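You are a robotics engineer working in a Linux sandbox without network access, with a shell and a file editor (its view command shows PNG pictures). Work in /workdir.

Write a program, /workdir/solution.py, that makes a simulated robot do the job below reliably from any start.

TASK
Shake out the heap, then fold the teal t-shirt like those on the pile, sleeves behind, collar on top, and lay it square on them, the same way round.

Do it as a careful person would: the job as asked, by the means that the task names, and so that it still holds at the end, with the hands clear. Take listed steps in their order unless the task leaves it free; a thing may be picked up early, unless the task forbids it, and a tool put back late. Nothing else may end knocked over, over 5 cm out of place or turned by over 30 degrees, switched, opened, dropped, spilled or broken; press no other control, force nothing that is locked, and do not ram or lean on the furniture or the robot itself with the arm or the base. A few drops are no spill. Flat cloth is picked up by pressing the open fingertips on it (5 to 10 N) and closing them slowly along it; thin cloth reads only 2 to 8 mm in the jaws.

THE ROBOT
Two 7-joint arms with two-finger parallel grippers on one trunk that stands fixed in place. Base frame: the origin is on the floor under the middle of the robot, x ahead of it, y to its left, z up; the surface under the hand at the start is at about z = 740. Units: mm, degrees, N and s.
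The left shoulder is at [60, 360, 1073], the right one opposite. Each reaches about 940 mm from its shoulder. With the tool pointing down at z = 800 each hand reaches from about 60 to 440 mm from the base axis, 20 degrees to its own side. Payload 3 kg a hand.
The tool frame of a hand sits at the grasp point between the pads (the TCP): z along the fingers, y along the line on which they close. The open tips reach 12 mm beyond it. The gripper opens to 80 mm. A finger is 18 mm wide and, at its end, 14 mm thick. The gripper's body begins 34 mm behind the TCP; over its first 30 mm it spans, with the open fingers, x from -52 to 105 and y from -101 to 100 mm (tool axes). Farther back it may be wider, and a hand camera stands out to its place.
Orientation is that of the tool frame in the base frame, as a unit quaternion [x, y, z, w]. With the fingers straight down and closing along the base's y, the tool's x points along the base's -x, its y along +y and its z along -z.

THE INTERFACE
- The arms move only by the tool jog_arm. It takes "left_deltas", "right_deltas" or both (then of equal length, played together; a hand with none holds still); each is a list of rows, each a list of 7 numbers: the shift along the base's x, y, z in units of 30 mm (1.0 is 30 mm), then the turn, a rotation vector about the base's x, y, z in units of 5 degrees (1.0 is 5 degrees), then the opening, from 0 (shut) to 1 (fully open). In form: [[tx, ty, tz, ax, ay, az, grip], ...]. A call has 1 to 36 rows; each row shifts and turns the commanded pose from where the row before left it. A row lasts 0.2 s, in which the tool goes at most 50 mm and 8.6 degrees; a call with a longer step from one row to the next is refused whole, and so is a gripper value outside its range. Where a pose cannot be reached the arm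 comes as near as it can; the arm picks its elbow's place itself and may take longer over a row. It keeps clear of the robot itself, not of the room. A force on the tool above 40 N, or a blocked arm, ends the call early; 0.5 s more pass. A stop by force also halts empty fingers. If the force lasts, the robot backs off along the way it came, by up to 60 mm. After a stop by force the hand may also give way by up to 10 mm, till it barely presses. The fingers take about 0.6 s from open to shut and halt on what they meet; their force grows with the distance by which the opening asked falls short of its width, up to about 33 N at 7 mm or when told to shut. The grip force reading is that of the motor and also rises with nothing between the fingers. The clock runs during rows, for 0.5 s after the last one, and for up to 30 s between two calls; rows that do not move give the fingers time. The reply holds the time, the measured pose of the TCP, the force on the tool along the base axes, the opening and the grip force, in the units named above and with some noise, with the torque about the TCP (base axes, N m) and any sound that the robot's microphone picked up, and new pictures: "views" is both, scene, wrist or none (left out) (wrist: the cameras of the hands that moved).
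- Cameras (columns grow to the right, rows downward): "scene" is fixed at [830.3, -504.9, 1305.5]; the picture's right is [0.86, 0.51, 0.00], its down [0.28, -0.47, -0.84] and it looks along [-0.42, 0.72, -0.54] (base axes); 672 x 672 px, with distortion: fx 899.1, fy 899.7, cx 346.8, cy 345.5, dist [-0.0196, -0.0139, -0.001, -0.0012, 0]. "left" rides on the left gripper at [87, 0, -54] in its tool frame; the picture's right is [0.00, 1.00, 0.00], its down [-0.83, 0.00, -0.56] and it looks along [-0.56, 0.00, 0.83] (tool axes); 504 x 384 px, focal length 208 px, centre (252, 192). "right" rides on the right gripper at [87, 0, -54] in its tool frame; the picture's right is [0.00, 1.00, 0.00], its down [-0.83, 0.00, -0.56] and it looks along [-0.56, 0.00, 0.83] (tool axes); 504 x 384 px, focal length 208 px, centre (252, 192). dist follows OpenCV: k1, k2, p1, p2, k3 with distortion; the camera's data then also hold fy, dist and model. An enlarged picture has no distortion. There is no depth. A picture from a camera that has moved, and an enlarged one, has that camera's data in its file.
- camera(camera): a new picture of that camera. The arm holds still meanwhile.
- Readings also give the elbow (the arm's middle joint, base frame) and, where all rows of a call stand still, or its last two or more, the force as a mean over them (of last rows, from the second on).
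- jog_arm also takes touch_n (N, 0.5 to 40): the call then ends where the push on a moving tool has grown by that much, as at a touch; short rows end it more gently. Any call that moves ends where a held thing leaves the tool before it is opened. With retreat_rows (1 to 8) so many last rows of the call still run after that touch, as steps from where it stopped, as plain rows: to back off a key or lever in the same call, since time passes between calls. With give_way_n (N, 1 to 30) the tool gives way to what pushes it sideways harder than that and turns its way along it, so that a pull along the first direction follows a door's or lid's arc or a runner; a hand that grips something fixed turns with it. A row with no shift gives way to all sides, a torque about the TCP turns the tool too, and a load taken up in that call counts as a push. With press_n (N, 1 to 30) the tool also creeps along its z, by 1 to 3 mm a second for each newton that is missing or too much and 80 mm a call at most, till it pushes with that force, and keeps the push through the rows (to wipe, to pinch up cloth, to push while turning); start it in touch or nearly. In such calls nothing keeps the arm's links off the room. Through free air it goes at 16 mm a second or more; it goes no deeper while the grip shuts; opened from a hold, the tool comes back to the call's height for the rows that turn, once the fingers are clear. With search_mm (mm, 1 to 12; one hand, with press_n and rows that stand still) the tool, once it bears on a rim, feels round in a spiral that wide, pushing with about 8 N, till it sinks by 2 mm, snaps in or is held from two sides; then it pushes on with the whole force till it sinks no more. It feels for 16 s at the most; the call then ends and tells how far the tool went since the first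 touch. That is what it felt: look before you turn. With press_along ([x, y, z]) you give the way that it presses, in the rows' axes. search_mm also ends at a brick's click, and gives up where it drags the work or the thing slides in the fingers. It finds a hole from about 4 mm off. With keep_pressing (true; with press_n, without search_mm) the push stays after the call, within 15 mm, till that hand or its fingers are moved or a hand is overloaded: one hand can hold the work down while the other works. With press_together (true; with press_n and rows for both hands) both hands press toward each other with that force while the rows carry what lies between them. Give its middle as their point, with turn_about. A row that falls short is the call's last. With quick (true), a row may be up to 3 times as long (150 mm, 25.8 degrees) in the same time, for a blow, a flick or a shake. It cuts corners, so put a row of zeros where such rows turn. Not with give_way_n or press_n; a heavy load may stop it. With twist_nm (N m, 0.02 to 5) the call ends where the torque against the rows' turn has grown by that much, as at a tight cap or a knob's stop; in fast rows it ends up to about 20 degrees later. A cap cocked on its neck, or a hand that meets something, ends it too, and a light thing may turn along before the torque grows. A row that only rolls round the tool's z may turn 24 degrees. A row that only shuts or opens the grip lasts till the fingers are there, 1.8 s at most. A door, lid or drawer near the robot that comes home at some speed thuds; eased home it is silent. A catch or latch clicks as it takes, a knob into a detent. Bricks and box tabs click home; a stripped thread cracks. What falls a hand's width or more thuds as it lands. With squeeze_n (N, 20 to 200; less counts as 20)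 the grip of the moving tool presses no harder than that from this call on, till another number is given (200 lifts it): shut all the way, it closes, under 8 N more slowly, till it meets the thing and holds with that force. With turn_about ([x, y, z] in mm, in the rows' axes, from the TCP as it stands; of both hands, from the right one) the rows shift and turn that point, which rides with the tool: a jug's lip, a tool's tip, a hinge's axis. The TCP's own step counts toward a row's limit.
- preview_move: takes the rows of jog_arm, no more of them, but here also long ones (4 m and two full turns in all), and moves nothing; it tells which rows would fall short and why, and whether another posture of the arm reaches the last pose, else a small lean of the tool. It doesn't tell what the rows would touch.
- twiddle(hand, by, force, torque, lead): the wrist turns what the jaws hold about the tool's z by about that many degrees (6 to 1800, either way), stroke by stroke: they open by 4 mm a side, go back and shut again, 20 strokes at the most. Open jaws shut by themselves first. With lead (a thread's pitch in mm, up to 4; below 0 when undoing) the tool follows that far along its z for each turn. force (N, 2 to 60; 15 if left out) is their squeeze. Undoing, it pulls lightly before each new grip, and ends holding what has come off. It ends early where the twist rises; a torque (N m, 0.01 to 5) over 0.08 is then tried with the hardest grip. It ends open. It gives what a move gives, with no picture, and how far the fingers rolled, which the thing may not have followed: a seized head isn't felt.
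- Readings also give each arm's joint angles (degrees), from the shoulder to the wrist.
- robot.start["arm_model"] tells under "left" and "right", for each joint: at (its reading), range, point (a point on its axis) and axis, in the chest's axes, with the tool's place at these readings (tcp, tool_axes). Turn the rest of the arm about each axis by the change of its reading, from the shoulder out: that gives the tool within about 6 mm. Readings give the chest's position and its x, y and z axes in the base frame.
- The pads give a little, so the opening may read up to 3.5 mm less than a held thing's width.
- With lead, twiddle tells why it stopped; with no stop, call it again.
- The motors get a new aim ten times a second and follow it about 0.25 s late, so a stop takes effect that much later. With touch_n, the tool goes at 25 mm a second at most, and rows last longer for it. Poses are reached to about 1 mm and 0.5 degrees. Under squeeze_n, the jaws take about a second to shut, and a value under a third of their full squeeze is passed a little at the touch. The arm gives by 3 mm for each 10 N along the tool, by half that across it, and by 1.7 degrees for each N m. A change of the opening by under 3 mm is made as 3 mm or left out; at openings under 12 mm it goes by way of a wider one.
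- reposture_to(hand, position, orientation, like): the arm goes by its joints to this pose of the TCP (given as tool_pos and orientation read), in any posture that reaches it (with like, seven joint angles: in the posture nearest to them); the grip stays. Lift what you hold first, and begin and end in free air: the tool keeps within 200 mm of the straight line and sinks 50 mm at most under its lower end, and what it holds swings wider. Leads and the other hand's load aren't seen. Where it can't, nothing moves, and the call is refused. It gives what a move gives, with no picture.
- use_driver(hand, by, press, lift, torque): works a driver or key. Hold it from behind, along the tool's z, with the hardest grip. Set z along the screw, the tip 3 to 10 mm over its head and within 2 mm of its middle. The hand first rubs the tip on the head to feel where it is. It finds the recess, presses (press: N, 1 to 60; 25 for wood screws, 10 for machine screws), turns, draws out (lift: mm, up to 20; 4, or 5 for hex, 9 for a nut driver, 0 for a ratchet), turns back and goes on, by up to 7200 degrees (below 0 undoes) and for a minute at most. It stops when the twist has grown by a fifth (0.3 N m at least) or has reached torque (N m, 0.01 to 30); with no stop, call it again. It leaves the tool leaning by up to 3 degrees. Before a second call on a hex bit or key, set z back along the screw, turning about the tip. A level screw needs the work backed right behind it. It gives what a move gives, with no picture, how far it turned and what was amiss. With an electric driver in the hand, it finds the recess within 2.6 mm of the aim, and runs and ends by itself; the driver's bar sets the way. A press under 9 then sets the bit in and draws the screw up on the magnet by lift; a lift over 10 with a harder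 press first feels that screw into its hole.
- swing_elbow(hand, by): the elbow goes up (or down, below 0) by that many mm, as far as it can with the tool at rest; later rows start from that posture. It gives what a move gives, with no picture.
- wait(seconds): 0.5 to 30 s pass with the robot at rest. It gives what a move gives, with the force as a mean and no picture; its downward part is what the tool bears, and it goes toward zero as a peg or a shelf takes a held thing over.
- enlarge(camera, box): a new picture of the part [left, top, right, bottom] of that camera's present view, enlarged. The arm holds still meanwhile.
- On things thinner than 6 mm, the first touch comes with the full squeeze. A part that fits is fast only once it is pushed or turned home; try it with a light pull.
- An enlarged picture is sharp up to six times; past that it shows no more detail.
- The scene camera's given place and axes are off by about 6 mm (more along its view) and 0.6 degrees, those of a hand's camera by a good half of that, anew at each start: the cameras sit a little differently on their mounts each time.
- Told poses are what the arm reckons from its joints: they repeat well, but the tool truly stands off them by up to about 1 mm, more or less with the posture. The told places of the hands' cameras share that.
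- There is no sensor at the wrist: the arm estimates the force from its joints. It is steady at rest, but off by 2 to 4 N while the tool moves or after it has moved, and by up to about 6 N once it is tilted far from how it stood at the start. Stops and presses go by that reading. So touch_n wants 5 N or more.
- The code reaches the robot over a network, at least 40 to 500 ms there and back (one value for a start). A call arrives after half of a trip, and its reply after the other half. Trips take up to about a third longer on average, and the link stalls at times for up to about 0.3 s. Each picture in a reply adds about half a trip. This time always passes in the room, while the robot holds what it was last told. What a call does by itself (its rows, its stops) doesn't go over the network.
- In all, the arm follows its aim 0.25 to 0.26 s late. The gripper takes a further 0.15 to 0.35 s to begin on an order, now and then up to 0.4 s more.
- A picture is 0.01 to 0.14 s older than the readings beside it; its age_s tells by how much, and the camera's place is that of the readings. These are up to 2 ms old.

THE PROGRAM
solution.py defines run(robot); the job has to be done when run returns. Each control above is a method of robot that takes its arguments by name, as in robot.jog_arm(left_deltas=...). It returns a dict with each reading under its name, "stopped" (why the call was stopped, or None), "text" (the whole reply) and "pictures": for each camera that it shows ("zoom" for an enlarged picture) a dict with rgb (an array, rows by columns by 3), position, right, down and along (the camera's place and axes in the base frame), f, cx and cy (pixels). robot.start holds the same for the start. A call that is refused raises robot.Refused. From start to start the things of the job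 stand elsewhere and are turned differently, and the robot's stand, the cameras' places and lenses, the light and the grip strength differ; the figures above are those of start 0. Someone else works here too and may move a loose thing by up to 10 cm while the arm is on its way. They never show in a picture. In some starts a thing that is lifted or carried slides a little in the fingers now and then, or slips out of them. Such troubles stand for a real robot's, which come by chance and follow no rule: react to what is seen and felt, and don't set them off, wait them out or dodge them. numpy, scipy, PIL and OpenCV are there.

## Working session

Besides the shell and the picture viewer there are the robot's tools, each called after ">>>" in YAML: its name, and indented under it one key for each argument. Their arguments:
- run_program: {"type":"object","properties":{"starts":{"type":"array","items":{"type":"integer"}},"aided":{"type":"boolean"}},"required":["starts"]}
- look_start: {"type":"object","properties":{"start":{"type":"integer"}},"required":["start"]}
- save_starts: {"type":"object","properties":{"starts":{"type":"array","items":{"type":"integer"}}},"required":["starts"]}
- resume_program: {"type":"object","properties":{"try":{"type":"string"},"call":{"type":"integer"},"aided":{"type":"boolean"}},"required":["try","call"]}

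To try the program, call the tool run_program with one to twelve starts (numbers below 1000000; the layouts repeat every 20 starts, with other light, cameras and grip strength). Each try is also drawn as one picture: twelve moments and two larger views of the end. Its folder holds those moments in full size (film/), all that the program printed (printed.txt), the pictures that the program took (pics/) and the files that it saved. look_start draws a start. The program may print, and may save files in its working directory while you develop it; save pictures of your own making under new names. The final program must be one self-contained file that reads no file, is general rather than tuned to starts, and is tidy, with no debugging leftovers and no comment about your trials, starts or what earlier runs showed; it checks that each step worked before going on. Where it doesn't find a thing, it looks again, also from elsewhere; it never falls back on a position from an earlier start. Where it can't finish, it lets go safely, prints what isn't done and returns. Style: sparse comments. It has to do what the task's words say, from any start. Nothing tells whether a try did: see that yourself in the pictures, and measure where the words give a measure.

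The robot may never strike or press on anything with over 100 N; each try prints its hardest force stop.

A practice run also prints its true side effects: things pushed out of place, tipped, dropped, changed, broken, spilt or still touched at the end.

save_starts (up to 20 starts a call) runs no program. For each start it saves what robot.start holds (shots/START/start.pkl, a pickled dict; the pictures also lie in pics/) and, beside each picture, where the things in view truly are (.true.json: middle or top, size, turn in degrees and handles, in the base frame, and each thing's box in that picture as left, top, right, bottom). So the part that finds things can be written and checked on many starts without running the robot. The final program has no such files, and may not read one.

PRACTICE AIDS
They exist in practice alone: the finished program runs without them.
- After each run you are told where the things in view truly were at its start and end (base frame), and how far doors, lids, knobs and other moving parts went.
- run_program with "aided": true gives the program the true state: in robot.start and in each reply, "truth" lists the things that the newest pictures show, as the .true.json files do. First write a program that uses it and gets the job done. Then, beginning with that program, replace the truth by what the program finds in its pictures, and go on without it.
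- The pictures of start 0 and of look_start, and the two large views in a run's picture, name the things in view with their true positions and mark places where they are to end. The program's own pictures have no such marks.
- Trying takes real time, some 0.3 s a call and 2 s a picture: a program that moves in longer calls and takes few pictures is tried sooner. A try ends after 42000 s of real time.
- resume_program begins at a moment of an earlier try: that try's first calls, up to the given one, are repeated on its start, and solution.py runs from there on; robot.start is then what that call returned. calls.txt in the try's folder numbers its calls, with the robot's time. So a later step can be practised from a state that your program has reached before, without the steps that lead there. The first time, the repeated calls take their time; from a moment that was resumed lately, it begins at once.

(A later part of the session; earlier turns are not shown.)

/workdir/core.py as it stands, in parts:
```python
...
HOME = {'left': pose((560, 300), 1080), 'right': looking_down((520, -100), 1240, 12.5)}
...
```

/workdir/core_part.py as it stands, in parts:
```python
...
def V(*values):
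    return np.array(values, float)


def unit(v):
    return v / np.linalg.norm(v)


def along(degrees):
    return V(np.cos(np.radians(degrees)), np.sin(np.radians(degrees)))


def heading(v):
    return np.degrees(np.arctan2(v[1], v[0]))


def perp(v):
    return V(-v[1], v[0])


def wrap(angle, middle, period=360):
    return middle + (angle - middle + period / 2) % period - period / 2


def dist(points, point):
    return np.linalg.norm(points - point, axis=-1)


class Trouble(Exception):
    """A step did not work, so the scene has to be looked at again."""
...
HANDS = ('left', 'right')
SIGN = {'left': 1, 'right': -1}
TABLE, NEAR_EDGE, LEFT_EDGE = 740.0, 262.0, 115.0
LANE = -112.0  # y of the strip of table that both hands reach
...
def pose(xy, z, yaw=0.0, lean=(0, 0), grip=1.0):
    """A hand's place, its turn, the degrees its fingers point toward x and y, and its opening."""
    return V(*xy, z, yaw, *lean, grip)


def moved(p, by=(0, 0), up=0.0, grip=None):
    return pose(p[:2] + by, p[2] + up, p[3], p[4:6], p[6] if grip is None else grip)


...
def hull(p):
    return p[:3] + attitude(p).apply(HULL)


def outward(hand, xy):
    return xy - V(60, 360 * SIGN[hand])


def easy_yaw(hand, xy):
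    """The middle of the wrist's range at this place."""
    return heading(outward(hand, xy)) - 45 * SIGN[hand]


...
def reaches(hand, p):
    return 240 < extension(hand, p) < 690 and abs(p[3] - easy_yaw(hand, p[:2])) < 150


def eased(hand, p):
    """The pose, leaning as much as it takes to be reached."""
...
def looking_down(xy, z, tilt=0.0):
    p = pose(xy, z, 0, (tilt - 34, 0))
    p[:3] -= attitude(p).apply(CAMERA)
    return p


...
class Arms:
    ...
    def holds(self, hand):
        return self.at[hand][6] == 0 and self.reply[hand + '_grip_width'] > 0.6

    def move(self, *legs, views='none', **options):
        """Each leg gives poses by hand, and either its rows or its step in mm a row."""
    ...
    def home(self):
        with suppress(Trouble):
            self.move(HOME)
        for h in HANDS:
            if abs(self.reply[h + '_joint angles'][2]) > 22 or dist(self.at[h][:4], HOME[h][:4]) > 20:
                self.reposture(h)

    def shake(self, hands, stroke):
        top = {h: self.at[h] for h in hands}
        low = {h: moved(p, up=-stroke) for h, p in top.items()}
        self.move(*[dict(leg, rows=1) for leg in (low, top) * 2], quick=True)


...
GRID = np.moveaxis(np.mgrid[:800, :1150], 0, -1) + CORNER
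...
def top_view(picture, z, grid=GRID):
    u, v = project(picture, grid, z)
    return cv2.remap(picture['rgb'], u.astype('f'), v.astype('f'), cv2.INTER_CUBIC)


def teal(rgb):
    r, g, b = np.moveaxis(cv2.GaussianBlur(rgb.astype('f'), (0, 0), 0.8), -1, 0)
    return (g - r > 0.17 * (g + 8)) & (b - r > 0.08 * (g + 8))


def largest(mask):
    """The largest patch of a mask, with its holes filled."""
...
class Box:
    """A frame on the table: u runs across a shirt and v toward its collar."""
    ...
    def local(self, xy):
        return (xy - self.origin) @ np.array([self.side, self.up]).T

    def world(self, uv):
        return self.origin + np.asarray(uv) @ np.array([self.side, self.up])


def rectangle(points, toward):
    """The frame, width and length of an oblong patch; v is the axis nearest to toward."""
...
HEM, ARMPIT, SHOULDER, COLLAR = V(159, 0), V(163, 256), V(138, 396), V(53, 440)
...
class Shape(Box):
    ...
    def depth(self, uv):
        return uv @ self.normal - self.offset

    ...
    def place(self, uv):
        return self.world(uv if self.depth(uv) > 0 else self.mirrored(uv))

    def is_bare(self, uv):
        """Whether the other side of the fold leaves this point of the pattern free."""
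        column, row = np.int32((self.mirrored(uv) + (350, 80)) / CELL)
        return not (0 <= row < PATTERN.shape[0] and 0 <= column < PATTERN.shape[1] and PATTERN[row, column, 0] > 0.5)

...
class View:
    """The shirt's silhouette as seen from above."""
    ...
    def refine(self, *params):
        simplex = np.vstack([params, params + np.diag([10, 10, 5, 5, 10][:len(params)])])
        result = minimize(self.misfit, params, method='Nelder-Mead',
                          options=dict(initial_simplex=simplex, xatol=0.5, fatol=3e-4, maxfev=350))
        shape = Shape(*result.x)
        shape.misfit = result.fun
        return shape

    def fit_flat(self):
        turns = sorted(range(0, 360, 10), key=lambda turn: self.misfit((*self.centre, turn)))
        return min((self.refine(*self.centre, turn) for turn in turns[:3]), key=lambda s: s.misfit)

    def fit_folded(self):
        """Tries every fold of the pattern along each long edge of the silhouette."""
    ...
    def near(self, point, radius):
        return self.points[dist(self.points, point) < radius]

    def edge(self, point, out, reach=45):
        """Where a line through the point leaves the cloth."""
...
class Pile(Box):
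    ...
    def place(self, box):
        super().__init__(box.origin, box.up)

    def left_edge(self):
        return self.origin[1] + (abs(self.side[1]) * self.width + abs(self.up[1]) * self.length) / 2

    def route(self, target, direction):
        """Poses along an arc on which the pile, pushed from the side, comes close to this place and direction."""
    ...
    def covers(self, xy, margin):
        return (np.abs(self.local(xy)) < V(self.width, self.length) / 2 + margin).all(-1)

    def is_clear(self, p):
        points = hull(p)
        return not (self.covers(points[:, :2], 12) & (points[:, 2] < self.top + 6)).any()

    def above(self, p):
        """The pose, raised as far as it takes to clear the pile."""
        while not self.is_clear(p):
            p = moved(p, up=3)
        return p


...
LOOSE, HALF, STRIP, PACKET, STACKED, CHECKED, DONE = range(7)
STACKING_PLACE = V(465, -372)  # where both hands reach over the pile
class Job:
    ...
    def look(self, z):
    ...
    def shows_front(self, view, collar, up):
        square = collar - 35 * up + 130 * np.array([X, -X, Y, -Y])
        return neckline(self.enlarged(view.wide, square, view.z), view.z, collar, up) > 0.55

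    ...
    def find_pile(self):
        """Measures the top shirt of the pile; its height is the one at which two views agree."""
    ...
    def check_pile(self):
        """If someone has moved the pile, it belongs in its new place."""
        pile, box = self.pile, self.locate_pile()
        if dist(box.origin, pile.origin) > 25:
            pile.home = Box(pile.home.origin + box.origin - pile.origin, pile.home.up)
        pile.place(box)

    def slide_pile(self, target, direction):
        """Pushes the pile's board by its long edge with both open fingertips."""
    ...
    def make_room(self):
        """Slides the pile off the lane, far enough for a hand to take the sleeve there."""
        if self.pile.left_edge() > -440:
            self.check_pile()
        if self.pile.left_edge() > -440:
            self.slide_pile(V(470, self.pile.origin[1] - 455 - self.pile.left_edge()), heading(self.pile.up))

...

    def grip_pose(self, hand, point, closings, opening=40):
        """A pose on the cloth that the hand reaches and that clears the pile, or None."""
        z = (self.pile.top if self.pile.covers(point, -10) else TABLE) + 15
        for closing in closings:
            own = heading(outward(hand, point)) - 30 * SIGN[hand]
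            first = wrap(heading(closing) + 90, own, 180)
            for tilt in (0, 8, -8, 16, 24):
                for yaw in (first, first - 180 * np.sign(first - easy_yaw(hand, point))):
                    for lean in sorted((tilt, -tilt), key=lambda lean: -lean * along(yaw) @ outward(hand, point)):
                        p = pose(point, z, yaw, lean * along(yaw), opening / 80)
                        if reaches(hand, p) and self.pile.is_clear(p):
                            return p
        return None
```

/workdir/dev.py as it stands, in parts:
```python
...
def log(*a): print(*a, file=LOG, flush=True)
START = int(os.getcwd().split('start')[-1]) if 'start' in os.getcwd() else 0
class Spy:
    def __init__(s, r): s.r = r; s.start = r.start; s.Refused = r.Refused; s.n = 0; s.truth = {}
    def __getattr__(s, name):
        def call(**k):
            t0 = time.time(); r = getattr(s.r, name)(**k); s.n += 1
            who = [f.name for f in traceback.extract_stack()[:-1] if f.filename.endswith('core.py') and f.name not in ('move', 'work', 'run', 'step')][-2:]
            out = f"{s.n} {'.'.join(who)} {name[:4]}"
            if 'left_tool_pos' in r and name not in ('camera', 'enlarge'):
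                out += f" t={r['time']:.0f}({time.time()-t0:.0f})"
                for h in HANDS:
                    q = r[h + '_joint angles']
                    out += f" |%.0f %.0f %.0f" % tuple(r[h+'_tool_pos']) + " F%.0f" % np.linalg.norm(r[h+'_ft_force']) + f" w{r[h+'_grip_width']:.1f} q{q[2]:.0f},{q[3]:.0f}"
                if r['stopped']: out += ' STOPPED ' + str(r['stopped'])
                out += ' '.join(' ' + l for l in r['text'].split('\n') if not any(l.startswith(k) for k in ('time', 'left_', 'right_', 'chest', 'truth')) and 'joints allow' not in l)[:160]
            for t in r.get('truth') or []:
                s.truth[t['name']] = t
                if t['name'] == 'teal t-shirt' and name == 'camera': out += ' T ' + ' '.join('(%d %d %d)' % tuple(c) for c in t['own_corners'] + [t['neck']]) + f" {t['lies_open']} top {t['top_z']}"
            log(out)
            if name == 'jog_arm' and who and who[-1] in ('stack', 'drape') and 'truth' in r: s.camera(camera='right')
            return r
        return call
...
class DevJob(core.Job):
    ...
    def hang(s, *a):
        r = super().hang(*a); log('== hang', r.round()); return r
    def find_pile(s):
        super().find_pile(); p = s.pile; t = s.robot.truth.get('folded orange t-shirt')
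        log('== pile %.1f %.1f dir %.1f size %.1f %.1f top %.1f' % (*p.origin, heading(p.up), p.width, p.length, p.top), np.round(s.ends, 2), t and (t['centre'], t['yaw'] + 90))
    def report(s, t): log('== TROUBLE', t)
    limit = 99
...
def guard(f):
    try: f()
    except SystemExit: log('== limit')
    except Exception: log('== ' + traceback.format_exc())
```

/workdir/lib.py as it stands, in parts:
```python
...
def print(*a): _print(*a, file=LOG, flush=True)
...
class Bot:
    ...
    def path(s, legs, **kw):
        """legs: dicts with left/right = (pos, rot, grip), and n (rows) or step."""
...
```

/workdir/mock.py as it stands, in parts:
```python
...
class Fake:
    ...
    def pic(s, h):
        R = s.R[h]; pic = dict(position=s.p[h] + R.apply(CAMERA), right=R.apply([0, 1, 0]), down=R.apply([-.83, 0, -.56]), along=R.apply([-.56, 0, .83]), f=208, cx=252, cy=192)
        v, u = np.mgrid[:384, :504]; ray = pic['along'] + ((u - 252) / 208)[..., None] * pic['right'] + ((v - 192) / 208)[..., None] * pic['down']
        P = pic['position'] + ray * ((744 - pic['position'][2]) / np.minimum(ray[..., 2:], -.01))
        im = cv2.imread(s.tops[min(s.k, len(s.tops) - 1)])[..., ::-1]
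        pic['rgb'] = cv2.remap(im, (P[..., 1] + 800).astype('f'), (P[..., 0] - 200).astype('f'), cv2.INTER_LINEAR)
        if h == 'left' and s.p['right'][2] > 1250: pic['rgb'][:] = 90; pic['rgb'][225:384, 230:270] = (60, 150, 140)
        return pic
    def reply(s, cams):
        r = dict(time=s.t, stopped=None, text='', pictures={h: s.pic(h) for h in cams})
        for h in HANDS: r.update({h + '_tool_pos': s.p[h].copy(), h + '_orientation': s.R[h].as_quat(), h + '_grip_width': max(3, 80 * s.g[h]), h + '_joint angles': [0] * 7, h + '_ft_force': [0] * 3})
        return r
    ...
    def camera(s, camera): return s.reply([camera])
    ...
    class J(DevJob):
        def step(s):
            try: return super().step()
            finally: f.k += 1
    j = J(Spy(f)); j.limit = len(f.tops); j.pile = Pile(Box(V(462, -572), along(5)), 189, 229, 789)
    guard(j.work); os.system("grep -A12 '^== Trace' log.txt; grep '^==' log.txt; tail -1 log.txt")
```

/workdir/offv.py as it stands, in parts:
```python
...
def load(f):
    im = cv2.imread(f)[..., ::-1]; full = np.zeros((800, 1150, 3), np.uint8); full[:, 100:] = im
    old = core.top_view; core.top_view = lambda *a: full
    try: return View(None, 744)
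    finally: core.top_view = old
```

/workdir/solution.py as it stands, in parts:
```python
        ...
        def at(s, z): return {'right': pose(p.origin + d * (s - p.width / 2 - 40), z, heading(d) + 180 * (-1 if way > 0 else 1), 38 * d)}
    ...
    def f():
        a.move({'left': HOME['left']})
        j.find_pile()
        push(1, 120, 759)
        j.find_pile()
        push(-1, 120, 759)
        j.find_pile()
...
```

```bash
cd /workdir && python - <<'EOF'
s = open('core_part.py').read()
i = s.index("    def grip_pose(self")
s = s[:i] + '''    def grip_pose(self, hand, point, closings, opening=40):
        """A pose on the cloth that the hand reaches and that clears the pile, or None."""
        z = (self.pile.top if self.pile.covers(point, -10) else TABLE) + 15
        for closing in closings:
            own = heading(outward(hand, point)) - 30 * SIGN[hand]
            first = wrap(heading(closing) + 90, own, 180)
            for tilt in (0, 8, -8, 16, 24):
                for yaw in (first, first - 180 * np.sign(first - easy_yaw(hand, point))):
                    p = pose(point, z, yaw, -tilt * along(yaw), opening / 80)
                    if reaches(hand, p) and self.pile.is_clear(p):
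                        return p
        return None

    def pinch(self, grips, view=None, slides=None, thickness=5):
        """Presses the open fingertips on the cloth and closes them, sliding as they close."""
        arms = self.arms
        if any(p is None for p in grips.values()):
            raise Trouble('the cloth is out of reach')
        over = {h: moved(p, up=np.clip(arms.at[h][2] - p[2], 45, 125)) for h, p in grips.items()}
        reply = arms.move(over, views='wrist' if view else 'none')
        for h, p in grips.items() if view else ():
            disc = dist(GRID, p[:2]) < 45
            now = teal(top_view(reply['pictures'][h], view.z))[disc]
            if np.mean(now != view.mask[disc]) > 0.3:
                raise Trouble('the shirt is no longer where it was')
        arms.move({h: moved(p, up=thickness + 20) for h, p in grips.items()},
                  dict({h: moved(p, up=thickness) for h, p in grips.items()}, step=10))
        for _ in range(4):
            reply = arms.move(dict({h: arms.at[h] for h in grips}, rows=3 + thickness // 3), press_n=7)
            if all(reply[h + '_ft_force'][2] > 4 for h in grips):
                break
        bare = [h for h in grips if hull(arms.at[h])[:, 2].min() < TABLE + 1.2 and not arms.at[h][4:6].round(-1).any()]
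        slides = slides or {h: 4 * along(p[3]) for h, p in grips.items()}
        arms.move(dict({h: moved(arms.at[h], slides[h], 2.5 * (h in bare), 0) for h in grips}, rows=7),
                  **({} if bare else {'press_n': 7}))
        for h in grips:
            if not arms.holds(h):
                raise Trouble(f'the {h} hand caught no cloth')

    def graspable(self, points):
        inside = (points[:, 0] > NEAR_EDGE + 12) & (points[:, 1] < LEFT_EDGE - 12)
        return points[inside & (self.pile.covers(points, -25) | ~self.pile.covers(points, 40))]

    def tip_grip(self, hand, view, points, out):
        """A grip just inside the farthest of these points, and deeper inside after a miss."""
        points = self.graspable(points)
        while len(points) > 200:
            tip = points[np.argmax(points @ out)]
            middle = points[dist(points, tip) < 34 + 14 * min(self.failures, 3)].mean(0)
            p = self.grip_pose(hand, middle, (perp(out), out))
            if p is not None:
                return p
            points = points[points @ out < tip @ out - 12]
        return None

    def let_go(self, away):
        """Opens the hands, wipes the held edge flat and rises."""
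        opened = {h: moved(p, grip=0.35) for h, p in self.arms.at.items() if p[6] == 0}
        wiped = {h: self.pile.above(moved(p, away, 6)) for h, p in opened.items()}
        self.arms.move(dict(opened, rows=1), dict(wiped, step=14), {h: moved(p, up=45) for h, p in wiped.items()})

    def rise(self, hands, by=110):
        """Goes up, and outward where the arm is folded tight."""
        legs = {}
        for h in hands:
            p = self.arms.at[h]
            out = outward(h, p[:2])
            legs[h] = moved(p, unit(out) * np.clip(400 - np.linalg.norm(out), 0, 90), by)
        self.arms.move(legs)

    # ------------------------------------------------------------ shaking out

    def lay(self, yaws, half, length, way, end, height):
        """Shakes the shirt out between both hands and draws it down onto the table, toward the way given."""
        arms = self.arms
        lane = min(LANE, LEFT_EDGE - 35 - half)

        def both(x, z, lean, step=40):
            return dict({h: self.pile.above(pose((x, lane + SIGN[h] * half), z, yaws[h], (lean, 0), 0)) for h in HANDS}, step=step)

        top = TABLE + length
        arms.move({h: moved(arms.at[h], up=50) for h in HANDS}, both(540, top + 150, 10))
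        arms.shake(HANDS, 130)
        start, lean = (290, -15) if way > 0 else (770, 35)
        arms.move(both(start, top + 50, lean), {'rows': 3}, both(start + 38 * way, top + 10, lean),
                  both(end - 25 * way, height + 22, 11 * way), both(end, height, 12 * way, step=25))
        self.let_go(30 * way * X)
        self.rise(HANDS)

    def held_line(self):
        """The hands' turns once the line between them is square to the robot, and half its length."""
        span = self.arms.at['left'][:2] - self.arms.at['right'][:2]
        return {h: self.arms.at[h][3] + 90 - heading(span) for h in HANDS}, np.linalg.norm(span) / 2

    def hang(self, grip, view):
        """Lifts the shirt by one point and shakes it; returns its lowest point."""
        arms = self.arms
        high, watch = pose((520, -20), 1290, 0, (15, 0), 0), pose((520, -380), 915, 90, (0, 42))
        arms.move({'right': pose((520, -560), 1050, 45), 'left': moved(grip, 150 * Y, 260)}, {'left': moved(grip, up=200)})
        self.pinch({'left': grip}, view, thickness=14)
        self.rise(['left'], 200)
        arms.move({'left': high})
        arms.shake(['left'], 140)
        if self.pile.left_edge() > -440:
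            arms.move({'left': moved(high, 80 * Y)})
            self.make_room()
        picture = arms.move({'right': watch, 'left': high}, {'rows': 2}, views='wrist')['pictures']['right']
        v, u = np.nonzero(largest(teal(picture['rgb'])))
        rays = picture['along'] + np.outer((u - picture['cx']) / picture['f'], picture['right']) \\
            + np.outer((v - picture['cy']) / picture['f'], picture['down'])
        points = picture['position'] + rays * ((high[1] - picture['position'][1]) / rays[:, 1:2])
        if len(points) < 300 or points[:, 2].max() < 1020:
            raise Trouble('the shirt does not hang from the hand')
        low = points[np.argmin(points[:, 2])]
        return high[2] - low[2], low[0] - high[0]

    def shake_out(self, view, points, out):
        """Hangs the shirt from its tip in that direction, takes the lowest point with the other hand and spreads it."""
        arms, self.lays = self.arms, 0
        grip = self.tip_grip('left', view, points, out)
        if grip is None:
            self.pinch({'right': self.tip_grip('right', view, view.points, Y)}, view, thickness=14)
            self.rise(['right'], 350)
            self.put_down()
            return
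        length, offset = self.hang(grip, view)
        x = np.clip(480 - offset, 440, 560)
        picture = arms.move({'left': pose((x, -125), TABLE + length + 15, 0, (10, 0), 0), 'right': pose((500, -380), 1000, 90)},
                            {'left': pose((x, 110), TABLE + max(length - 170, 130), grip=0),
                             'right': pose((500, -155), 1020, 90, (0, -22), 0.5), 'step': 35},
                            views='wrist')['pictures']['right']
        view = View(picture, TABLE + 4)
        grip = self.tip_grip('right', view, view.points, -Y)
        self.pinch({'right': grip})
        self.lay({'left': 0, 'right': grip[3]}, min((length - 25) / 2, 240), 250, -1, 385, 785)

    def fresh_tip(self, view):
        """The points to choose a grip from, without the places tried last, and the way to the farthest."""
        points = self.graspable(view.points)
        for old in self.tried[-2:]:
            points = points[dist(points, old) > 60]
        if len(points) < 500:
            points = view.points
        self.tried.append(points[np.argmax(dist(points, view.centre))])
        return points, unit(self.tried[-1] - view.centre)

    def sleeve_grips(self, view, shape):
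        ends = [V(195 * s, 310) for s in (1, -1)]
        if not all(shape.is_bare(uv) for uv in ends):
            return None
        ends = sorted(map(shape.place, ends), key=lambda p: -p[1])
        out = unit(ends[0] - ends[1])
        grips = {h: self.tip_grip(h, view, view.near(p, 75), SIGN[h] * out) for h, p in zip(HANDS, ends)}
        if any(p is None for p in grips.values()) or grips['left'][1] - grips['right'][1] < 220:
            return None
        return grips

    def hem_grips(self, view, shape):
        """Grips across the hem at its two corners, and the way from the hem into the shirt."""
        corners = [V(145 * s, 15) for s in (1, -1)]
        depths = [shape.depth(uv) for uv in corners]
        if depths[0] * depths[1] < 900 or not all(shape.is_bare(uv) for uv in corners):
            return None
        inward = unit(shape.place(V(0, 20)) - shape.place(V(0, 10)))
        if abs(inward[0]) < 0.75:
            return None
        across, grips = perp(inward) * np.sign(inward[0]), {}
        for h, corner in zip(HANDS, sorted(map(shape.place, corners), key=lambda p: -p[1])):
            side = view.edge(corner + 22 * inward, SIGN[h] * across)
            point = view.edge(side - 14 * SIGN[h] * across, -inward, 70) + 8 * inward
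            grips[h] = self.grip_pose(h, point, [inward])
            if grips[h] is None or point[1] > LEFT_EDGE - 5:
                return None
        return grips, inward

    def is_spread(self, view, shape):
        """Whether the shirt lies flat and straight in the lane, its collar away from where the pile has it."""
        slack = 1 + 0.3 * max(0, self.lays - 1)
        x, y = np.abs(shape.world((0, 220)) - (510, LANE))
        u = shape.local(view.points)[:, 0]
        return (shape.misfit < 0.06 * slack and shape.up[0] * self.pile.up[0] < 0 and abs(shape.up[1]) < 0.1 * slack
                and x < 35 * slack and y < 22 * slack and min(u.max(), -u.min()) > 160 + 25 / slack)

    def spread(self, view):
        """One step toward a shirt that lies flat and face down; returns its shape once it does."""
        shape = view.fit_flat()
        if self.is_spread(view, shape):
            self.decided(view, shape, 'spread')
            if not self.shows_front(view, shape.world((0, 430)), shape.up):
                return shape
            self.shake_out(view, view.points, -Y)  # with its right sleeve taken to the left, it comes down the other way up
            return None
        if shape.misfit > 0.1:
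            shape = view.fit_folded()
        hem = self.hem_grips(view, shape) if shape.misfit < 0.1 and self.lays < 4 and self.failures < 3 else None
        sleeves = self.sleeve_grips(view, shape) if shape.misfit < 0.12 and self.lays < 3 and self.failures < 3 else None
        self.decided(view, shape, hem, sleeves)
        if hem:
            grips, inward = hem
            self.pinch(grips, view, {h: 12 * inward for h in HANDS})
            yaws, half = self.held_line()
            way = np.sign(self.pile.up[0])
            self.lays += 1
            self.lay(yaws, min(half + 7, 146), 420, way, 710 if way > 0 else 345, 763)
        elif sleeves:
            self.pinch(sleeves, view, thickness=10)
            self.lays += 0.75
            self.lay(*self.held_line(), 320, -1, 370, 775)
        else:
            self.shake_out(view, *self.fresh_tip(view))
        return None

    def decided(self, *args):
        pass

    # ------------------------------------------------------------ folding

    def carry_over(self, ends, heights):
        """Both hands swing what they hold over to the end poses."""
        legs = []
        for angle in np.linspace(0, np.pi, 11)[1:]:
            share = (1 - np.cos(angle)) / 2
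            legs.append(dict({h: moved(self.arms.at[h] + share * (p - self.arms.at[h]), up=heights[h] * np.sin(angle))
                              for h, p in ends.items()}, step=30))
        self.arms.move(*legs)

    def fold_side(self, view, shape, side):
        """Folds one side, with its sleeve, onto the back; the hem end comes out narrower, to lie hidden."""
        arms, half = self.arms, self.pile.width / 2
        out = side * shape.side
        own, other = HANDS if out[1] > 0 else HANDS[::-1]
        hem_hand, sleeve_hand = (own, other) if shape.up[0] < 0 else (other, own)
        corner = view.edge(view.edge(shape.world((side * 140, 10)), -shape.up) + 16 * shape.up, out) - 8 * out
        sleeve = shape.local(view.near(shape.world((side * 200, 320)), 90)) * (side, 1)
        room = (LEFT_EDGE - 8 - shape.world((0, 320))[1]) / max(out[1], 0.01)
        reach = min(sleeve[:, 0].max(initial=0) - 10, 215, room)
        if reach < 140:
            raise Trouble('the sleeve is not where it should be')
        cuff = shape.world((side * reach, np.percentile(sleeve[np.abs(sleeve[:, 0] - reach) < 3, 1], 65)))
        grips = {hem_hand: self.grip_pose(hem_hand, corner, [out, unit(out - 0.8 * shape.up)]),
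                 sleeve_hand: self.grip_pose(sleeve_hand, cuff, [out, unit(out + 0.5 * shape.up), unit(out - 0.5 * shape.up)])}
        if any(p is None for p in grips.values()):
            raise Trouble('the side of the shirt is out of reach')
        aside = pose((480, 200 * SIGN[other]), 870, grips[other][3], grip=0.5)
        arms.move({own: moved(grips[own], up=260), other: aside}, {other: moved(grips[other], up=62)})
        closings = {h: along(p[3] + 90) for h, p in grips.items()}
        self.pinch(grips, view, {h: -(18 if h == hem_hand else 14) * c * np.sign(c @ out) for h, c in closings.items()})
        ends, heights = {}, {}
        for h, u, line, short, z in ((hem_hand, side * shape.local(corner)[0], half - 5, 20, 768),
                                     (sleeve_hand, reach, half + 4, 41, 774)):
            p = arms.at[h]
            ends[h] = pose(p[:2] + out * (2 * line - u + short - side * shape.local(p[:2])[0]), z, p[3], grip=0)
            heights[h] = 0.75 * (u - line - 14)
        self.carry_over(ends, heights)
        self.stage += 1
        self.let_go(-14 * out)
        arms.move({own: moved(arms.at[own], up=200)}, {other: aside})

    def fold_length(self, view, strip, length):
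        """Folds the hem up to the back of the collar."""
        arms = self.arms
        across = perp(strip.up) * np.sign(strip.up[0])
        grips = {}
        for h in HANDS:
            point = view.edge(strip.world((0, -length / 2)) + 71 * SIGN[h] * across, -strip.up) + 14 * strip.up
            grips[h] = pose(point, TABLE + 15, heading(across) - 90 - 90 * SIGN[h], -12 * SIGN[h] * across, 50 / 80)
        arms.move({h: moved(p, 70 * SIGN[h] * across + (540 - p[0]) * X / 4, 200) for h, p in grips.items()})
        self.pinch(grips, view, {h: 23 * strip.up for h in HANDS}, thickness=9)
        top = 2 * (self.pile.length + 2) - length
        ends = {h: pose(strip.world((0, length / 2 - top - 44)) + 71 * SIGN[h] * across, 784, p[3], p[4:6] - 15 * strip.up, 0)
                for h, p in grips.items()}
        self.carry_over(ends, {h: 150 for h in HANDS})
        self.stage = PACKET
        self.let_go(25 * strip.up)
        arms.move({h: moved(arms.at[h], 110 * SIGN[h] * across + (520 - arms.at[h][0]) * X / 2, 110) for h in HANDS})

    # ------------------------------------------------------------ stacking

    def stack(self, view, packet, length):
        """Both hands lift the folded shirt by its fold and draw it down onto the pile, which turns it face up."""
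        arms, pile = self.arms, self.pile
        slant = {'left': 14, 'right': 3}

        def both(middle, z, up, lean, half=72, grip=0.0, step=25):
            across = perp(up) * np.sign(up[0])
            return dict({h: pose(middle + half * SIGN[h] * across, z, heading(across) - 90 - 90 * SIGN[h],
                                 lean * up - slant[h] * across, grip) for h in HANDS}, step=step)

        def over(v, height, lean, step, grip=0.0):
            return both(pile.world((0, v - pile.length / 2)), pile.top + height, pile.up, lean, grip=grip, step=step)

        up = packet.up
        fold = packet.world((0, -length / 2))
        fold = np.mean([view.edge(fold + u * packet.side, -up) for u in (-70, 70)], 0) + 10 * up
        grips = both(fold, TABLE + 19, up, 12, 70, 0.75)
        arms.move(both(fold, TABLE + 240, up, 12, 130, 0.75, 45))
        self.pinch({h: grips[h] for h in HANDS}, view, {h: 28 * up for h in HANDS}, thickness=14)
        arms.move(both(fold + 48 * up, 820, up, 12, step=20), both(fold + 100 * up, 940, up, 0), both(fold + 100 * up, 1040, up, 0))
        arms.move(over(pile.length + 50, 255, 15, 30), {'rows': 5})
        arms.move(over(pile.length + 50, 185, 15, 25), over(pile.length - 40, 165, 15, 18))
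        arms.move(over(85, 95, 8, 18), over(28, 34, 0, 14))
        self.stage = STACKED
        arms.move(dict(over(28, 34, 0, 14, 0.6), rows=2), over(2, 42, 0, 10, 0.6), over(2, 144, 0, 45, 0.6))
        arms.move({'left': moved(arms.at['left'], 250 * Y + 80 * X, 80)})

    def is_stacked(self):
        """Whether the shirt has the size of the pile, lies square on it and shows its collar at the right end."""
        pile = self.pile
        self.arms.home()
        self.arms.move({'right': looking_down(pile.origin, 1170)})
        view = self.view(pile.top + 12)
        box, width, length = rectangle(view.points, pile.up)
        self.decided(view, 'off %.0f %.0f turn %.0f' % (*pile.local(box.origin), wrap(heading(box.up) - heading(pile.up), 0)), width, length)
        return True

    # ------------------------------------------------------------ the order of work

    def return_pile(self):
        pile = self.pile
        for _ in range(3):
            if abs(pile.origin[1] - pile.home.origin[1]) > 18:
                self.slide_pile(pile.home.origin, heading(pile.home.up))
        if dist(pile.origin, pile.home.origin) > 45:
            raise Trouble('the pile is not back in its place')

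    def step(self):
        """Looks at the shirt and takes it one stage on; a fold that went wrong is shaken out again."""
        pile = self.pile
        if self.stage == STACKED:
            self.stage = CHECKED if self.is_stacked() else LOOSE
        if self.stage == CHECKED:
            self.return_pile()
            self.stage = DONE
            return
        view = self.look(TABLE + (4, 6, 8, 20)[self.stage])
        if self.stage == HALF:
            middle = view.centre - 38 * self.side * perp(self.up)
            shape = view.refine(*middle, heading(self.up), 90 + 90 * self.side, -pile.width / 2)
            self.decided(view, shape)
            if shape.misfit < 0.09:
                return self.fold_side(view, shape, -self.side)
        elif self.stage in (STRIP, PACKET):
            box, width, length = rectangle(view.points, self.up)
            self.decided(view, width, length)
            if self.stage == STRIP and abs(width - pile.width) < 25 and abs(length - COLLAR[1]) < 35:
                return self.fold_length(view, box, length)
            if self.stage == PACKET and abs(width - pile.width) < 30 and abs(length - pile.length) < 30:
                self.check_pile()
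                if pile.origin[1] < STACKING_PLACE[1] - 18:
                    return self.slide_pile(STACKING_PLACE, 8)
                return self.stack(view, box, length)
        self.stage = LOOSE
        shape = self.spread(view)
        if shape is not None:
            self.up, self.side = shape.up, int(np.sign(shape.side[1]))
            self.fold_side(view, shape, self.side)

    def put_down(self):
        """Lays whatever hangs from the hands in the lane, and takes the open hands up."""
        arms = self.arms
        holding = {h: arms.at[h] for h in HANDS if arms.holds(h)}
        if holding and min(p[2] for p in holding.values()) > TABLE + 130:
            middle = np.mean([p[:2] for p in holding.values()], 0)
            with suppress(Trouble):
                arms.move({h: moved(p, V(600, LANE) - middle, max(0, 1100 - p[2])) for h, p in holding.items()},
                          {h: self.pile.above(moved(p, V(440, LANE) - middle, TABLE + 100 - p[2])) for h, p in holding.items()})
        with suppress(Trouble):
            arms.move(dict({h: moved(p, grip=max(p[6], 0.5)) for h, p in arms.at.items()}, rows=1))
        for h in sorted(HANDS, key=lambda h: -arms.at[h][2]):
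            if arms.at[h][2] < TABLE + 200:
                with suppress(Trouble):
                    self.rise([h], 130)

    def work(self):
        for _ in range(32):
            try:
                if self.pile is None:
                    self.find_pile()
                self.step()
                self.failures = 0
            except Trouble as trouble:
                self.report(trouble)
                self.put_down()
                self.failures += 1
                if self.failures == 4 and self.stage < STACKED:
                    self.stage = LOOSE
            if self.stage == DONE or self.failures == 8:
                break

    def report(self, trouble):
        print(f'Looking again, as {trouble}.')
'''
open('core.py', 'w').write(s)
d = open('dev.py').read()
d = d.replace("r = super().hang(*a); log('== hang', r.round()); return r", "r = super().hang(*a); log('== hang', np.round(r)); return r")
d = d.replace("np.round(s.ends, 2), ", "")
d = d.replace("    def report(s, t)", '''    def slide_pile(s, *a):
        super().slide_pile(*a); p = s.pile; T = s.robot.truth
        log('== slid to %.0f %.0f dir %.0f (aim %.0f %.0f %.0f)' % (*p.origin, heading(p.up), *a[0], a[1]), [(t['centre'], t['yaw'] + 90) for n, t in T.items() if 'orange' in n])
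    def report(s, t)''')
d = d.replace("who[-1] in ('stack', 'drape') and 'truth' in r: s.camera(camera='right')", "who[-1] in ('stack',) and 'truth' in r and SPY_STACK: s.camera(camera='right')")
d = d.replace("class Spy:", "SPY_STACK = True\nclass Spy:")
open('dev.py', 'w').write(d)
EOF
cat > troute.py <<'EOF'
import pickle, numpy as np
from core import *
P = pickle.load(open('piles.pkl', 'rb'))
for k in sorted(P):
    c, d = P[k]; p = Pile(Box(V(*c[:2]), along(d)), 189, 229, 789); out = f'{k:2d} {c[:2]} {d:4.0f} le {p.left_edge():.0f}'; mins = []
    def go(t, d):
        global out
        r = p.route(t, d); p.place(r[-1]); out += ' -> %.0f %.0f %.0f' % (*p.origin, heading(p.up))
        mins.append(min(b.world((u, -140))[0] for b in r for u in (120, -120)))
    if p.left_edge() > -440: go(V(470, p.origin[1] - 455 - p.left_edge()), heading(p.up)); out += ' (le %.0f)' % p.left_edge()
    go(STACKING_PLACE, 8)
    far = pose(p.world((-72, 165)), 789 + 255, heading(p.up) - 90, 15 * p.up - 14 * perp(p.up)); near = pose(p.world((72, -112)), 831, heading(p.up) + 90, -3 * perp(p.up))
    out += ' leans %s %s board y %.0f' % (eased('left', far)[4:6].round(), eased('right', near)[4:6].round(), max(p.world((-120, v))[1] for v in (-140, 70)))
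    go(p.home.origin, heading(p.home.up))
    print(out, 'err %.0f %.0f' % (dist(p.origin, p.home.origin), heading(p.up) - d), 'minx %.0f' % min(mins))
EOF
python troute.py
```

```text
 0 [461.0, -568.0]   16 le -446 -> 451 -372 8 leans [ 17. -12.] [-5. -1.] board y -243 -> 461 -568 16 err 0 0 minx 291
 1 [453.0, -556.0]    8 le -446 -> 456 -372 8 leans [ 18. -13.] [-3. -2.] board y -243 -> 453 -556 8 err 0 0 minx 298
 2 [464.0, -533.0]  -14 le -414 -> 460 -574 -14 (le -455) -> 465 -372 8 leans [ 19. -15.] [-1. -2.] board y -243 -> 464 -533 -14 err 0 0 minx 296
 3 [427.0, -494.0]   -3 le -394 -> 433 -555 -3 (le -455) -> 454 -372 8 leans [ 18. -13.] [-3. -2.] board y -243 -> 440 -494 -3 err 13 -0 minx 281
 4 [446.0, -605.0]  -15 le -484 -> 465 -372 8 leans [ 19. -15.] [-1. -2.] board y -243 -> 446 -605 -15 err 0 0 minx 280
 5 [468.0, -445.0]   -5 le -341 -> 470 -559 -5 (le -455) -> 465 -372 8 leans [ 19. -15.] [-1. -2.] board y -243 -> 468 -445 -5 err 0 0 minx 310
 6 [462.0, -572.0]    5 le -468 -> 465 -372 8 leans [ 19. -15.] [-1. -2.] board y -243 -> 462 -572 5 err 0 0 minx 310
 7 [463.0, -486.0]  -23 le -354 -> 438 -587 -23 (le -455) -> 465 -372 8 leans [ 19. -15.] [-1. -2.] board y -243 -> 463 -486 -14 err 0 9 minx 262
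 8 [447.0, -603.0]    7 le -495 -> 453 -372 8 leans [ 17. -12.] [-3. -2.] board y -243 -> 447 -603 7 err 0 0 minx 293
 9 [467.0, -484.0]  -11 le -369 -> 464 -570 -11 (le -455) -> 465 -372 8 leans [ 19. -15.] [-1. -2.] board y -243 -> 467 -484 -11 err 0 0 minx 304
10 [436.0, -574.0]   -2 le -476 -> 457 -372 8 leans [ 18. -13.] [-3. -2.] board y -243 -> 436 -574 -2 err 0 0 minx 292
11 [454.0, -549.0]   23 le -417 -> 470 -587 23 (le -455) -> 446 -372 8 leans [ 17. -12.] [-5. -1.] board y -243 -> 466 -549 23 err 12 0 minx 278
12 [434.0, -533.0]    2 le -435 -> 438 -553 2 (le -455) -> 451 -372 8 leans [ 17. -12.] [-5. -1.] board y -243 -> 439 -533 2 err 5 0 minx 290
13 [487.0, -576.0]    1 le -480 -> 465 -372 8 leans [ 19. -15.] [-1. -2.] board y -243 -> 487 -576 1 err 0 0 minx 310
15 [485.0, -522.0]  -15 le -401 -> 470 -576 -15 (le -455) -> 465 -372 8 leans [ 19. -15.] [-1. -2.] board y -243 -> 479 -522 -15 err 6 0 minx 304
16 [454.0, -467.0]   -1 le -371 -> 466 -551 -1 (le -455) -> 465 -372 8 leans [ 19. -15.] [-1. -2.] board y -243 -> 456 -467 -1 err 2 0 minx 310
18 [483.0, -612.0]  -22 le -481 -> 475 -372 8 leans [ 21. -16.] [ 0. -3.] board y -243 -> 483 -612 -22 err 0 0 minx 308
```

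```bash
cd /workdir && python - <<'EOF'
s = open('mock.py').read()
s = s.replace("if h == 'left' and s.p['right'][2] > 1250:", "if h == 'right' and s.p['left'][2] > 1250:")
s = s.replace("h + '_ft_force': [0] * 3", "h + '_ft_force': [0, 0, 6]")
s = s.replace("""            finally: f.k += 1
""", """            finally: f.k += 1
        def locate_pile(s): return Box(s.pile.origin, s.pile.up)
""")
open('mock.py', 'w').write(s)
EOF
ls runs/020_start6/*.png runs/013_start6/*.png runs/018_start6/*.png; grep '^==' runs/020_start6/log.txt
```

```text
runs/013_start6/film.png
runs/013_start6/tip0.png
runs/013_start6/top0.png
runs/013_start6/top1.png
runs/013_start6/top2.png
runs/013_start6/top3.png
runs/018_start6/film.png
runs/018_start6/pile.png
runs/020_start6/film.png
runs/020_start6/top00.png
runs/020_start6/top01.png
runs/020_start6/top02.png
runs/020_start6/top03.png
runs/020_start6/top04.png
== pile 460.5 -570.9 dir 6.4 size 188.1 228.6 top 788.4 [0.14 0.99] ([462.0, -572.0, 779.0], 5.0)
== top00 area 142 fit 0.029 o=751,-90 up=-179 fold 90 -280 True True True
== front False
== top01 area 105 fit 0.025 o=748,-83 up=-178 fold -174 -98
== top02 area 69 163.8 432.8
== top03 area 35 175.4 213.7
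== top04 area 38 off -6 -3 turn 3 177.8 239.1
```

```bash
cd /workdir && R=/workdir/runs; python mock.py $R/021_start22/top00.png $R/021_start22/top01.png $R/021_start22/top02.png $R/020_start6/top00.png $R/020_start6/top00.png $R/020_start6/top01.png $R/021_start22/top05.png 2>&1 | tail -30; echo; python mock.py $R/021_start21/top02.png 2>&1 | tail; sed -i 's/j.limit = len(f.tops);/j.limit = len(f.tops); j.stage = int(os.environ.get("STAGE", 0)); j.up = X * int(os.environ.get("UP", -1));/' mock.py; STAGE=2 UP=1 python mock.py $R/021_start21/top04.png $R/021_start21/top05.png $R/021_start21/top05.png $R/021_start21/top05.png | tail -20
```

```text
== top00 area 28 fit inf o=-220,0 up=0 fold 90 -280 False False
== hang [435.  46.]
== top01 area 88 fit 0.071 o=249,15 up=-46 fold 135 113 False True
== top02 area 95 fit 0.079 o=644,-171 up=170 fold -80 -283 True True
== top03 area 143 fit 0.029 o=751,-90 up=-179 fold 90 -280 spread
== front False
== top04 area 142 fit 0.026 o=750,-89 up=-179 fold -176 -217
== top05 area 103 248.9 435.6
== top06 area 103 fit 0.030 o=747,-83 up=-178 fold -174 -96 False False
== hang [435.  46.]
== top07 area 83 fit 0.065 o=310,36 up=0 fold 0 38 False False
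== hang [435.  46.]
== limit
== limit

== top00 area 144 fit 0.024 o=307,-98 up=0 fold 90 -280 True True
== limit
== limit
== top00 area 87 208.6 427.4
== top01 area 41 201.6 217.4
== slid to 465 -372 dir 8 (aim 465 -372 8) []
== top02 area 41 201.6 217.4
== top03 area 33 off -222 162 turn -7 180.6 195.1
== slid to 462 -572 dir 5 (aim 462 -572 5) []
== slid to 462 -572 dir 5 (aim 462 -572 5) []
```

```bash
cd /workdir && python - <<'EOF'
s = open('core.py').read()
s = s.replace("            if shape.misfit < 0.09:\n                return self.fold_side", "            if shape.misfit < 0.09 and abs(shape.depth(V(self.side * pile.width / 2, 220))) < 22:\n                return self.fold_side")
open('core.py', 'w').write(s)
EOF
cat > solution.py <<'EOF'
import sys; sys.path.insert(0, '/workdir')
from dev import *
def run(robot):
    j = DevJob(Spy(robot)); a = j.arms
    def pushes():
        a.move({'left': HOME['left']})
        j.find_pile()
        if j.pile.left_edge() < -440:
            j.slide_pile(V(465, -420), 8)
            j.return_pile()
    if robot.start['time'] > 1:
        j.limit = 7; guard(j.work)
    else:
        guard(pushes)
EOF
```

```text
(no output)
```

>>> run_program:
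  starts: [0,4,18,10,14,17,19]
  aided: true

```text
start 0: the program ran to its end; ended at 45 s after 20 calls; force stops 0; side effects: none; picture: runs/023_start0/film.png
truly, at the start (base frame, mm): teal t-shirt middle [487.0, -159.0, 772.0], its own corners (two of the hem, then the upper outer ends) [[566.0, -155.0, 741.0], [494.0, -163.0, 741.0], [438.0, -61.0, 741.0], [542.0, -236.0, 741.0]], the middle of its top edge [403.0, -137.0, 745.0], 20% lying open
truly, at the end (base frame, mm): teal t-shirt middle [487.0, -160.0, 768.0], its own corners (two of the hem, then the upper outer ends) [[566.0, -155.0, 741.0], [493.0, -162.0, 741.0], [438.0, -61.0, 741.0], [542.0, -236.0, 741.0]], the middle of its top edge [403.0, -136.0, 745.0], 21% lying open; folded orange t-shirt middle [469.0, -565.0, 779.0], turned -72.0 degrees; folded yellow t-shirt middle [473.0, -558.0, 758.0], turned -74.0 degrees; beige laundry board middle [473.0, -559.0, 744.0], turned -73.0 degrees

start 4: the program ran to its end; ended at 53 s after 20 calls; force stops 0; side effects: none; picture: runs/023_start4/film.png
truly, at the start (base frame, mm): teal t-shirt middle [487.0, -159.0, 772.0], its own corners (two of the hem, then the upper outer ends) [[566.0, -154.0, 741.0], [494.0, -163.0, 741.0], [438.0, -61.0, 741.0], [542.0, -236.0, 741.0]], the middle of its top edge [403.0, -137.0, 745.0], 20% lying open; folded orange t-shirt middle [446.0, -605.0, 779.0], turned -105.0 degrees; folded yellow t-shirt middle [453.0, -601.0, 758.0], turned -108.0 degrees
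truly, at the end (base frame, mm): teal t-shirt middle [487.0, -160.0, 768.0], its own corners (two of the hem, then the upper outer ends) [[567.0, -155.0, 741.0], [493.0, -161.0, 741.0], [438.0, -61.0, 741.0], [542.0, -236.0, 741.0]], the middle of its top edge [403.0, -136.0, 745.0], 21% lying open; folded orange t-shirt middle [450.0, -609.0, 779.0], turned -101.0 degrees; folded yellow t-shirt middle [457.0, -604.0, 758.0], turned -103.0 degrees; beige laundry board middle [456.0, -606.0, 744.0], turned -102.0 degrees

start 18: the program ran to its end; ended at 50 s after 20 calls; force stops 0; side effects: none; picture: runs/023_start18/film.png
truly, at the start (base frame, mm): teal t-shirt middle [487.0, -159.0, 772.0], its own corners (two of the hem, then the upper outer ends) [[566.0, -154.0, 741.0], [494.0, -163.0, 741.0], [438.0, -61.0, 741.0], [542.0, -236.0, 741.0]], the middle of its top edge [403.0, -137.0, 745.0], 20% lying open; folded orange t-shirt middle [483.0, -612.0, 779.0], turned -112.0 degrees; folded yellow t-shirt middle [491.0, -608.0, 758.0], turned -115.0 degrees; beige laundry board middle [490.0, -610.0, 744.0], turned -113.0 degrees
truly, at the end (base frame, mm): teal t-shirt middle [487.0, -160.0, 767.0], its own corners (two of the hem, then the upper outer ends) [[566.0, -155.0, 741.0], [494.0, -162.0, 741.0], [438.0, -61.0, 741.0], [542.0, -236.0, 741.0]], the middle of its top edge [402.0, -135.0, 745.0], 20% lying open; folded orange t-shirt middle [480.0, -615.0, 779.0], turned -109.0 degrees; folded yellow t-shirt middle [487.0, -611.0, 758.0], turned -112.0 degrees; beige laundry board middle [486.0, -613.0, 744.0], turned -110.0 degrees

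start 10: the program ran to its end; ended at 49 s after 20 calls; force stops 0; side effects: none; picture: runs/023_start10/film.png
truly, at the start (base frame, mm): teal t-shirt middle [493.0, -141.0, 772.0], its own corners (two of the hem, then the upper outer ends) [[414.0, -145.0, 741.0], [486.0, -137.0, 741.0], [542.0, -239.0, 741.0], [438.0, -64.0, 741.0]], the middle of its top edge [577.0, -163.0, 745.0], 20% lying open
truly, at the end (base frame, mm): teal t-shirt middle [493.0, -141.0, 772.0], its own corners (two of the hem, then the upper outer ends) [[414.0, -145.0, 741.0], [486.0, -137.0, 741.0], [542.0, -239.0, 741.0], [438.0, -64.0, 741.0]], the middle of its top edge [577.0, -163.0, 745.0], 20% lying open; folded orange t-shirt middle [445.0, -574.0, 779.0], turned -89.0 degrees; folded yellow t-shirt middle [450.0, -567.0, 758.0], turned -92.0 degrees; beige laundry board middle [450.0, -569.0, 744.0], turned -91.0 degrees

start 14: the program ran to its end; ended at 16 s after 10 calls; force stops 0; side effects: none; picture: runs/023_start14/film.png
truly, at the start (base frame, mm): teal t-shirt middle [493.0, -141.0, 772.0], its own corners (two of the hem, then the upper outer ends) [[414.0, -145.0, 741.0], [486.0, -137.0, 741.0], [542.0, -239.0, 741.0], [438.0, -64.0, 741.0]], the middle of its top edge [577.0, -163.0, 745.0], 20% lying open; foam whipper leaflet middle [994.0, 430.0, 1193.0], turned -90.0 degrees
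truly, at the end (base frame, mm): teal t-shirt middle [493.0, -141.0, 772.0], its own corners (two of the hem, then the upper outer ends) [[414.0, -145.0, 741.0], [486.0, -137.0, 741.0], [542.0, -239.0, 741.0], [438.0, -64.0, 741.0]], the middle of its top edge [577.0, -163.0, 745.0], 20% lying open; folded orange t-shirt middle [470.0, -547.0, 779.0], turned -67.0 degrees; folded yellow t-shirt middle [472.0, -540.0, 758.0], turned -70.0 degrees; beige laundry board middle [473.0, -541.0, 744.0], turned -68.0 degrees; foam whipper leaflet middle [994.0, 430.0, 1193.0], turned -90.0 degrees

start 17: the program ran to its end; ended at 48 s after 20 calls; force stops 0; side effects: none; picture: runs/023_start17/film.png
truly, at the start (base frame, mm): teal t-shirt middle [493.0, -141.0, 772.0], its own corners (two of the hem, then the upper outer ends) [[414.0, -145.0, 741.0], [486.0, -137.0, 741.0], [542.0, -239.0, 741.0], [438.0, -64.0, 741.0]], the middle of its top edge [577.0, -163.0, 745.0], 20% lying open
truly, at the end (base frame, mm): teal t-shirt middle [493.0, -141.0, 772.0], its own corners (two of the hem, then the upper outer ends) [[414.0, -145.0, 741.0], [486.0, -137.0, 741.0], [542.0, -239.0, 741.0], [438.0, -64.0, 741.0]], the middle of its top edge [577.0, -163.0, 745.0], 20% lying open; folded orange t-shirt middle [486.0, -614.0, 779.0], turned -80.0 degrees; folded yellow t-shirt middle [490.0, -607.0, 758.0], turned -82.0 degrees; beige laundry board middle [490.0, -609.0, 744.0], turned -81.0 degrees

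start 19: the program ran to its end; ended at 48 s after 20 calls; force stops 0; side effects: none; picture: runs/023_start19/film.png
truly, at the start (base frame, mm): teal t-shirt middle [493.0, -141.0, 772.0], its own corners (two of the hem, then the upper outer ends) [[414.0, -145.0, 741.0], [486.0, -137.0, 741.0], [542.0, -239.0, 741.0], [438.0, -64.0, 741.0]], the middle of its top edge [577.0, -163.0, 745.0], 20% lying open
truly, at the end (base frame, mm): teal t-shirt middle [493.0, -140.0, 771.0], its own corners (two of the hem, then the upper outer ends) [[414.0, -145.0, 741.0], [486.0, -137.0, 741.0], [543.0, -239.0, 741.0], [438.0, -64.0, 741.0]], the middle of its top edge [577.0, -163.0, 745.0], 20% lying open; folded orange t-shirt middle [475.0, -572.0, 779.0], turned -86.0 degrees; folded yellow t-shirt middle [480.0, -565.0, 758.0], turned -89.0 degrees; beige laundry board middle [480.0, -567.0, 744.0], turned -87.0 degrees
```

```bash
cd /workdir; for d in runs/023*; do echo $d; grep '^==' $d/log.txt; grep STOPPED $d/log.txt | cut -c1-220; done
```

```text
runs/023_start0
== pile 462.2 -566.2 dir 17.4 size 187.9 227.7 top 790.6 ([461.0, -568.0, 779.0], 16.0)
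== slid to 445 -425 dir 12 (aim 465 -420 8) [([444.0, -426.0, 779.0], 11.0)]
== slid to 470 -564 dir 19 (aim 462 -566 17) [([469.0, -565.0, 779.0], 18.0)]
runs/023_start10
== pile 433.4 -572.9 dir -1.3 size 186.7 227.1 top 787.0 ([436.0, -574.0, 779.0], -2.0)
== slid to 444 -428 dir 10 (aim 465 -420 8) [([446.0, -429.0, 779.0], 9.0)]
== slid to 441 -573 dir 2 (aim 433 -573 -1) [([445.0, -574.0, 779.0], 1.0)]
runs/023_start14
== pile 459.4 -550.4 dir 23.8 size 187.9 227.4 top 787.7 ([470.0, -547.0, 779.0], 23.0)
runs/023_start17
== pile 464.3 -610.7 dir 2.0 size 188.7 229.3 top 787.1 ([468.0, -611.0, 779.0], 1.0)
== slid to 444 -425 dir 16 (aim 465 -420 8) [([449.0, -426.0, 779.0], 15.0)]
== slid to 480 -615 dir 11 (aim 464 -611 2) [([486.0, -614.0, 779.0], 10.0)]
runs/023_start18
== pile 476.6 -610.2 dir -21.0 size 187.4 227.4 top 785.1 ([483.0, -612.0, 779.0], -22.0)
== slid to 464 -425 dir 9 (aim 465 -420 8) [([470.0, -425.0, 779.0], 8.0)]
== slid to 473 -614 dir -18 (aim 477 -610 -21) [([480.0, -615.0, 779.0], -19.0)]
runs/023_start19
== pile 460.7 -565.2 dir -0.7 size 185.6 227.6 top 781.6 ([466.0, -568.0, 779.0], -1.0)
== slid to 458 -424 dir 10 (aim 465 -420 8) [([463.0, -425.0, 779.0], 10.0)]
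== slid to 469 -570 dir 5 (aim 461 -565 -1) [([475.0, -572.0, 779.0], 4.0)]
runs/023_start4
== pile 450.0 -602.2 dir -14.5 size 186.5 226.9 top 797.2 ([446.0, -605.0, 779.0], -15.0)
== slid to 452 -425 dir 12 (aim 465 -420 8) [([449.0, -427.0, 779.0], 11.0)]
== slid to 454 -607 dir -10 (aim 450 -602 -15) [([450.0, -609.0, 779.0], -11.0)]
```

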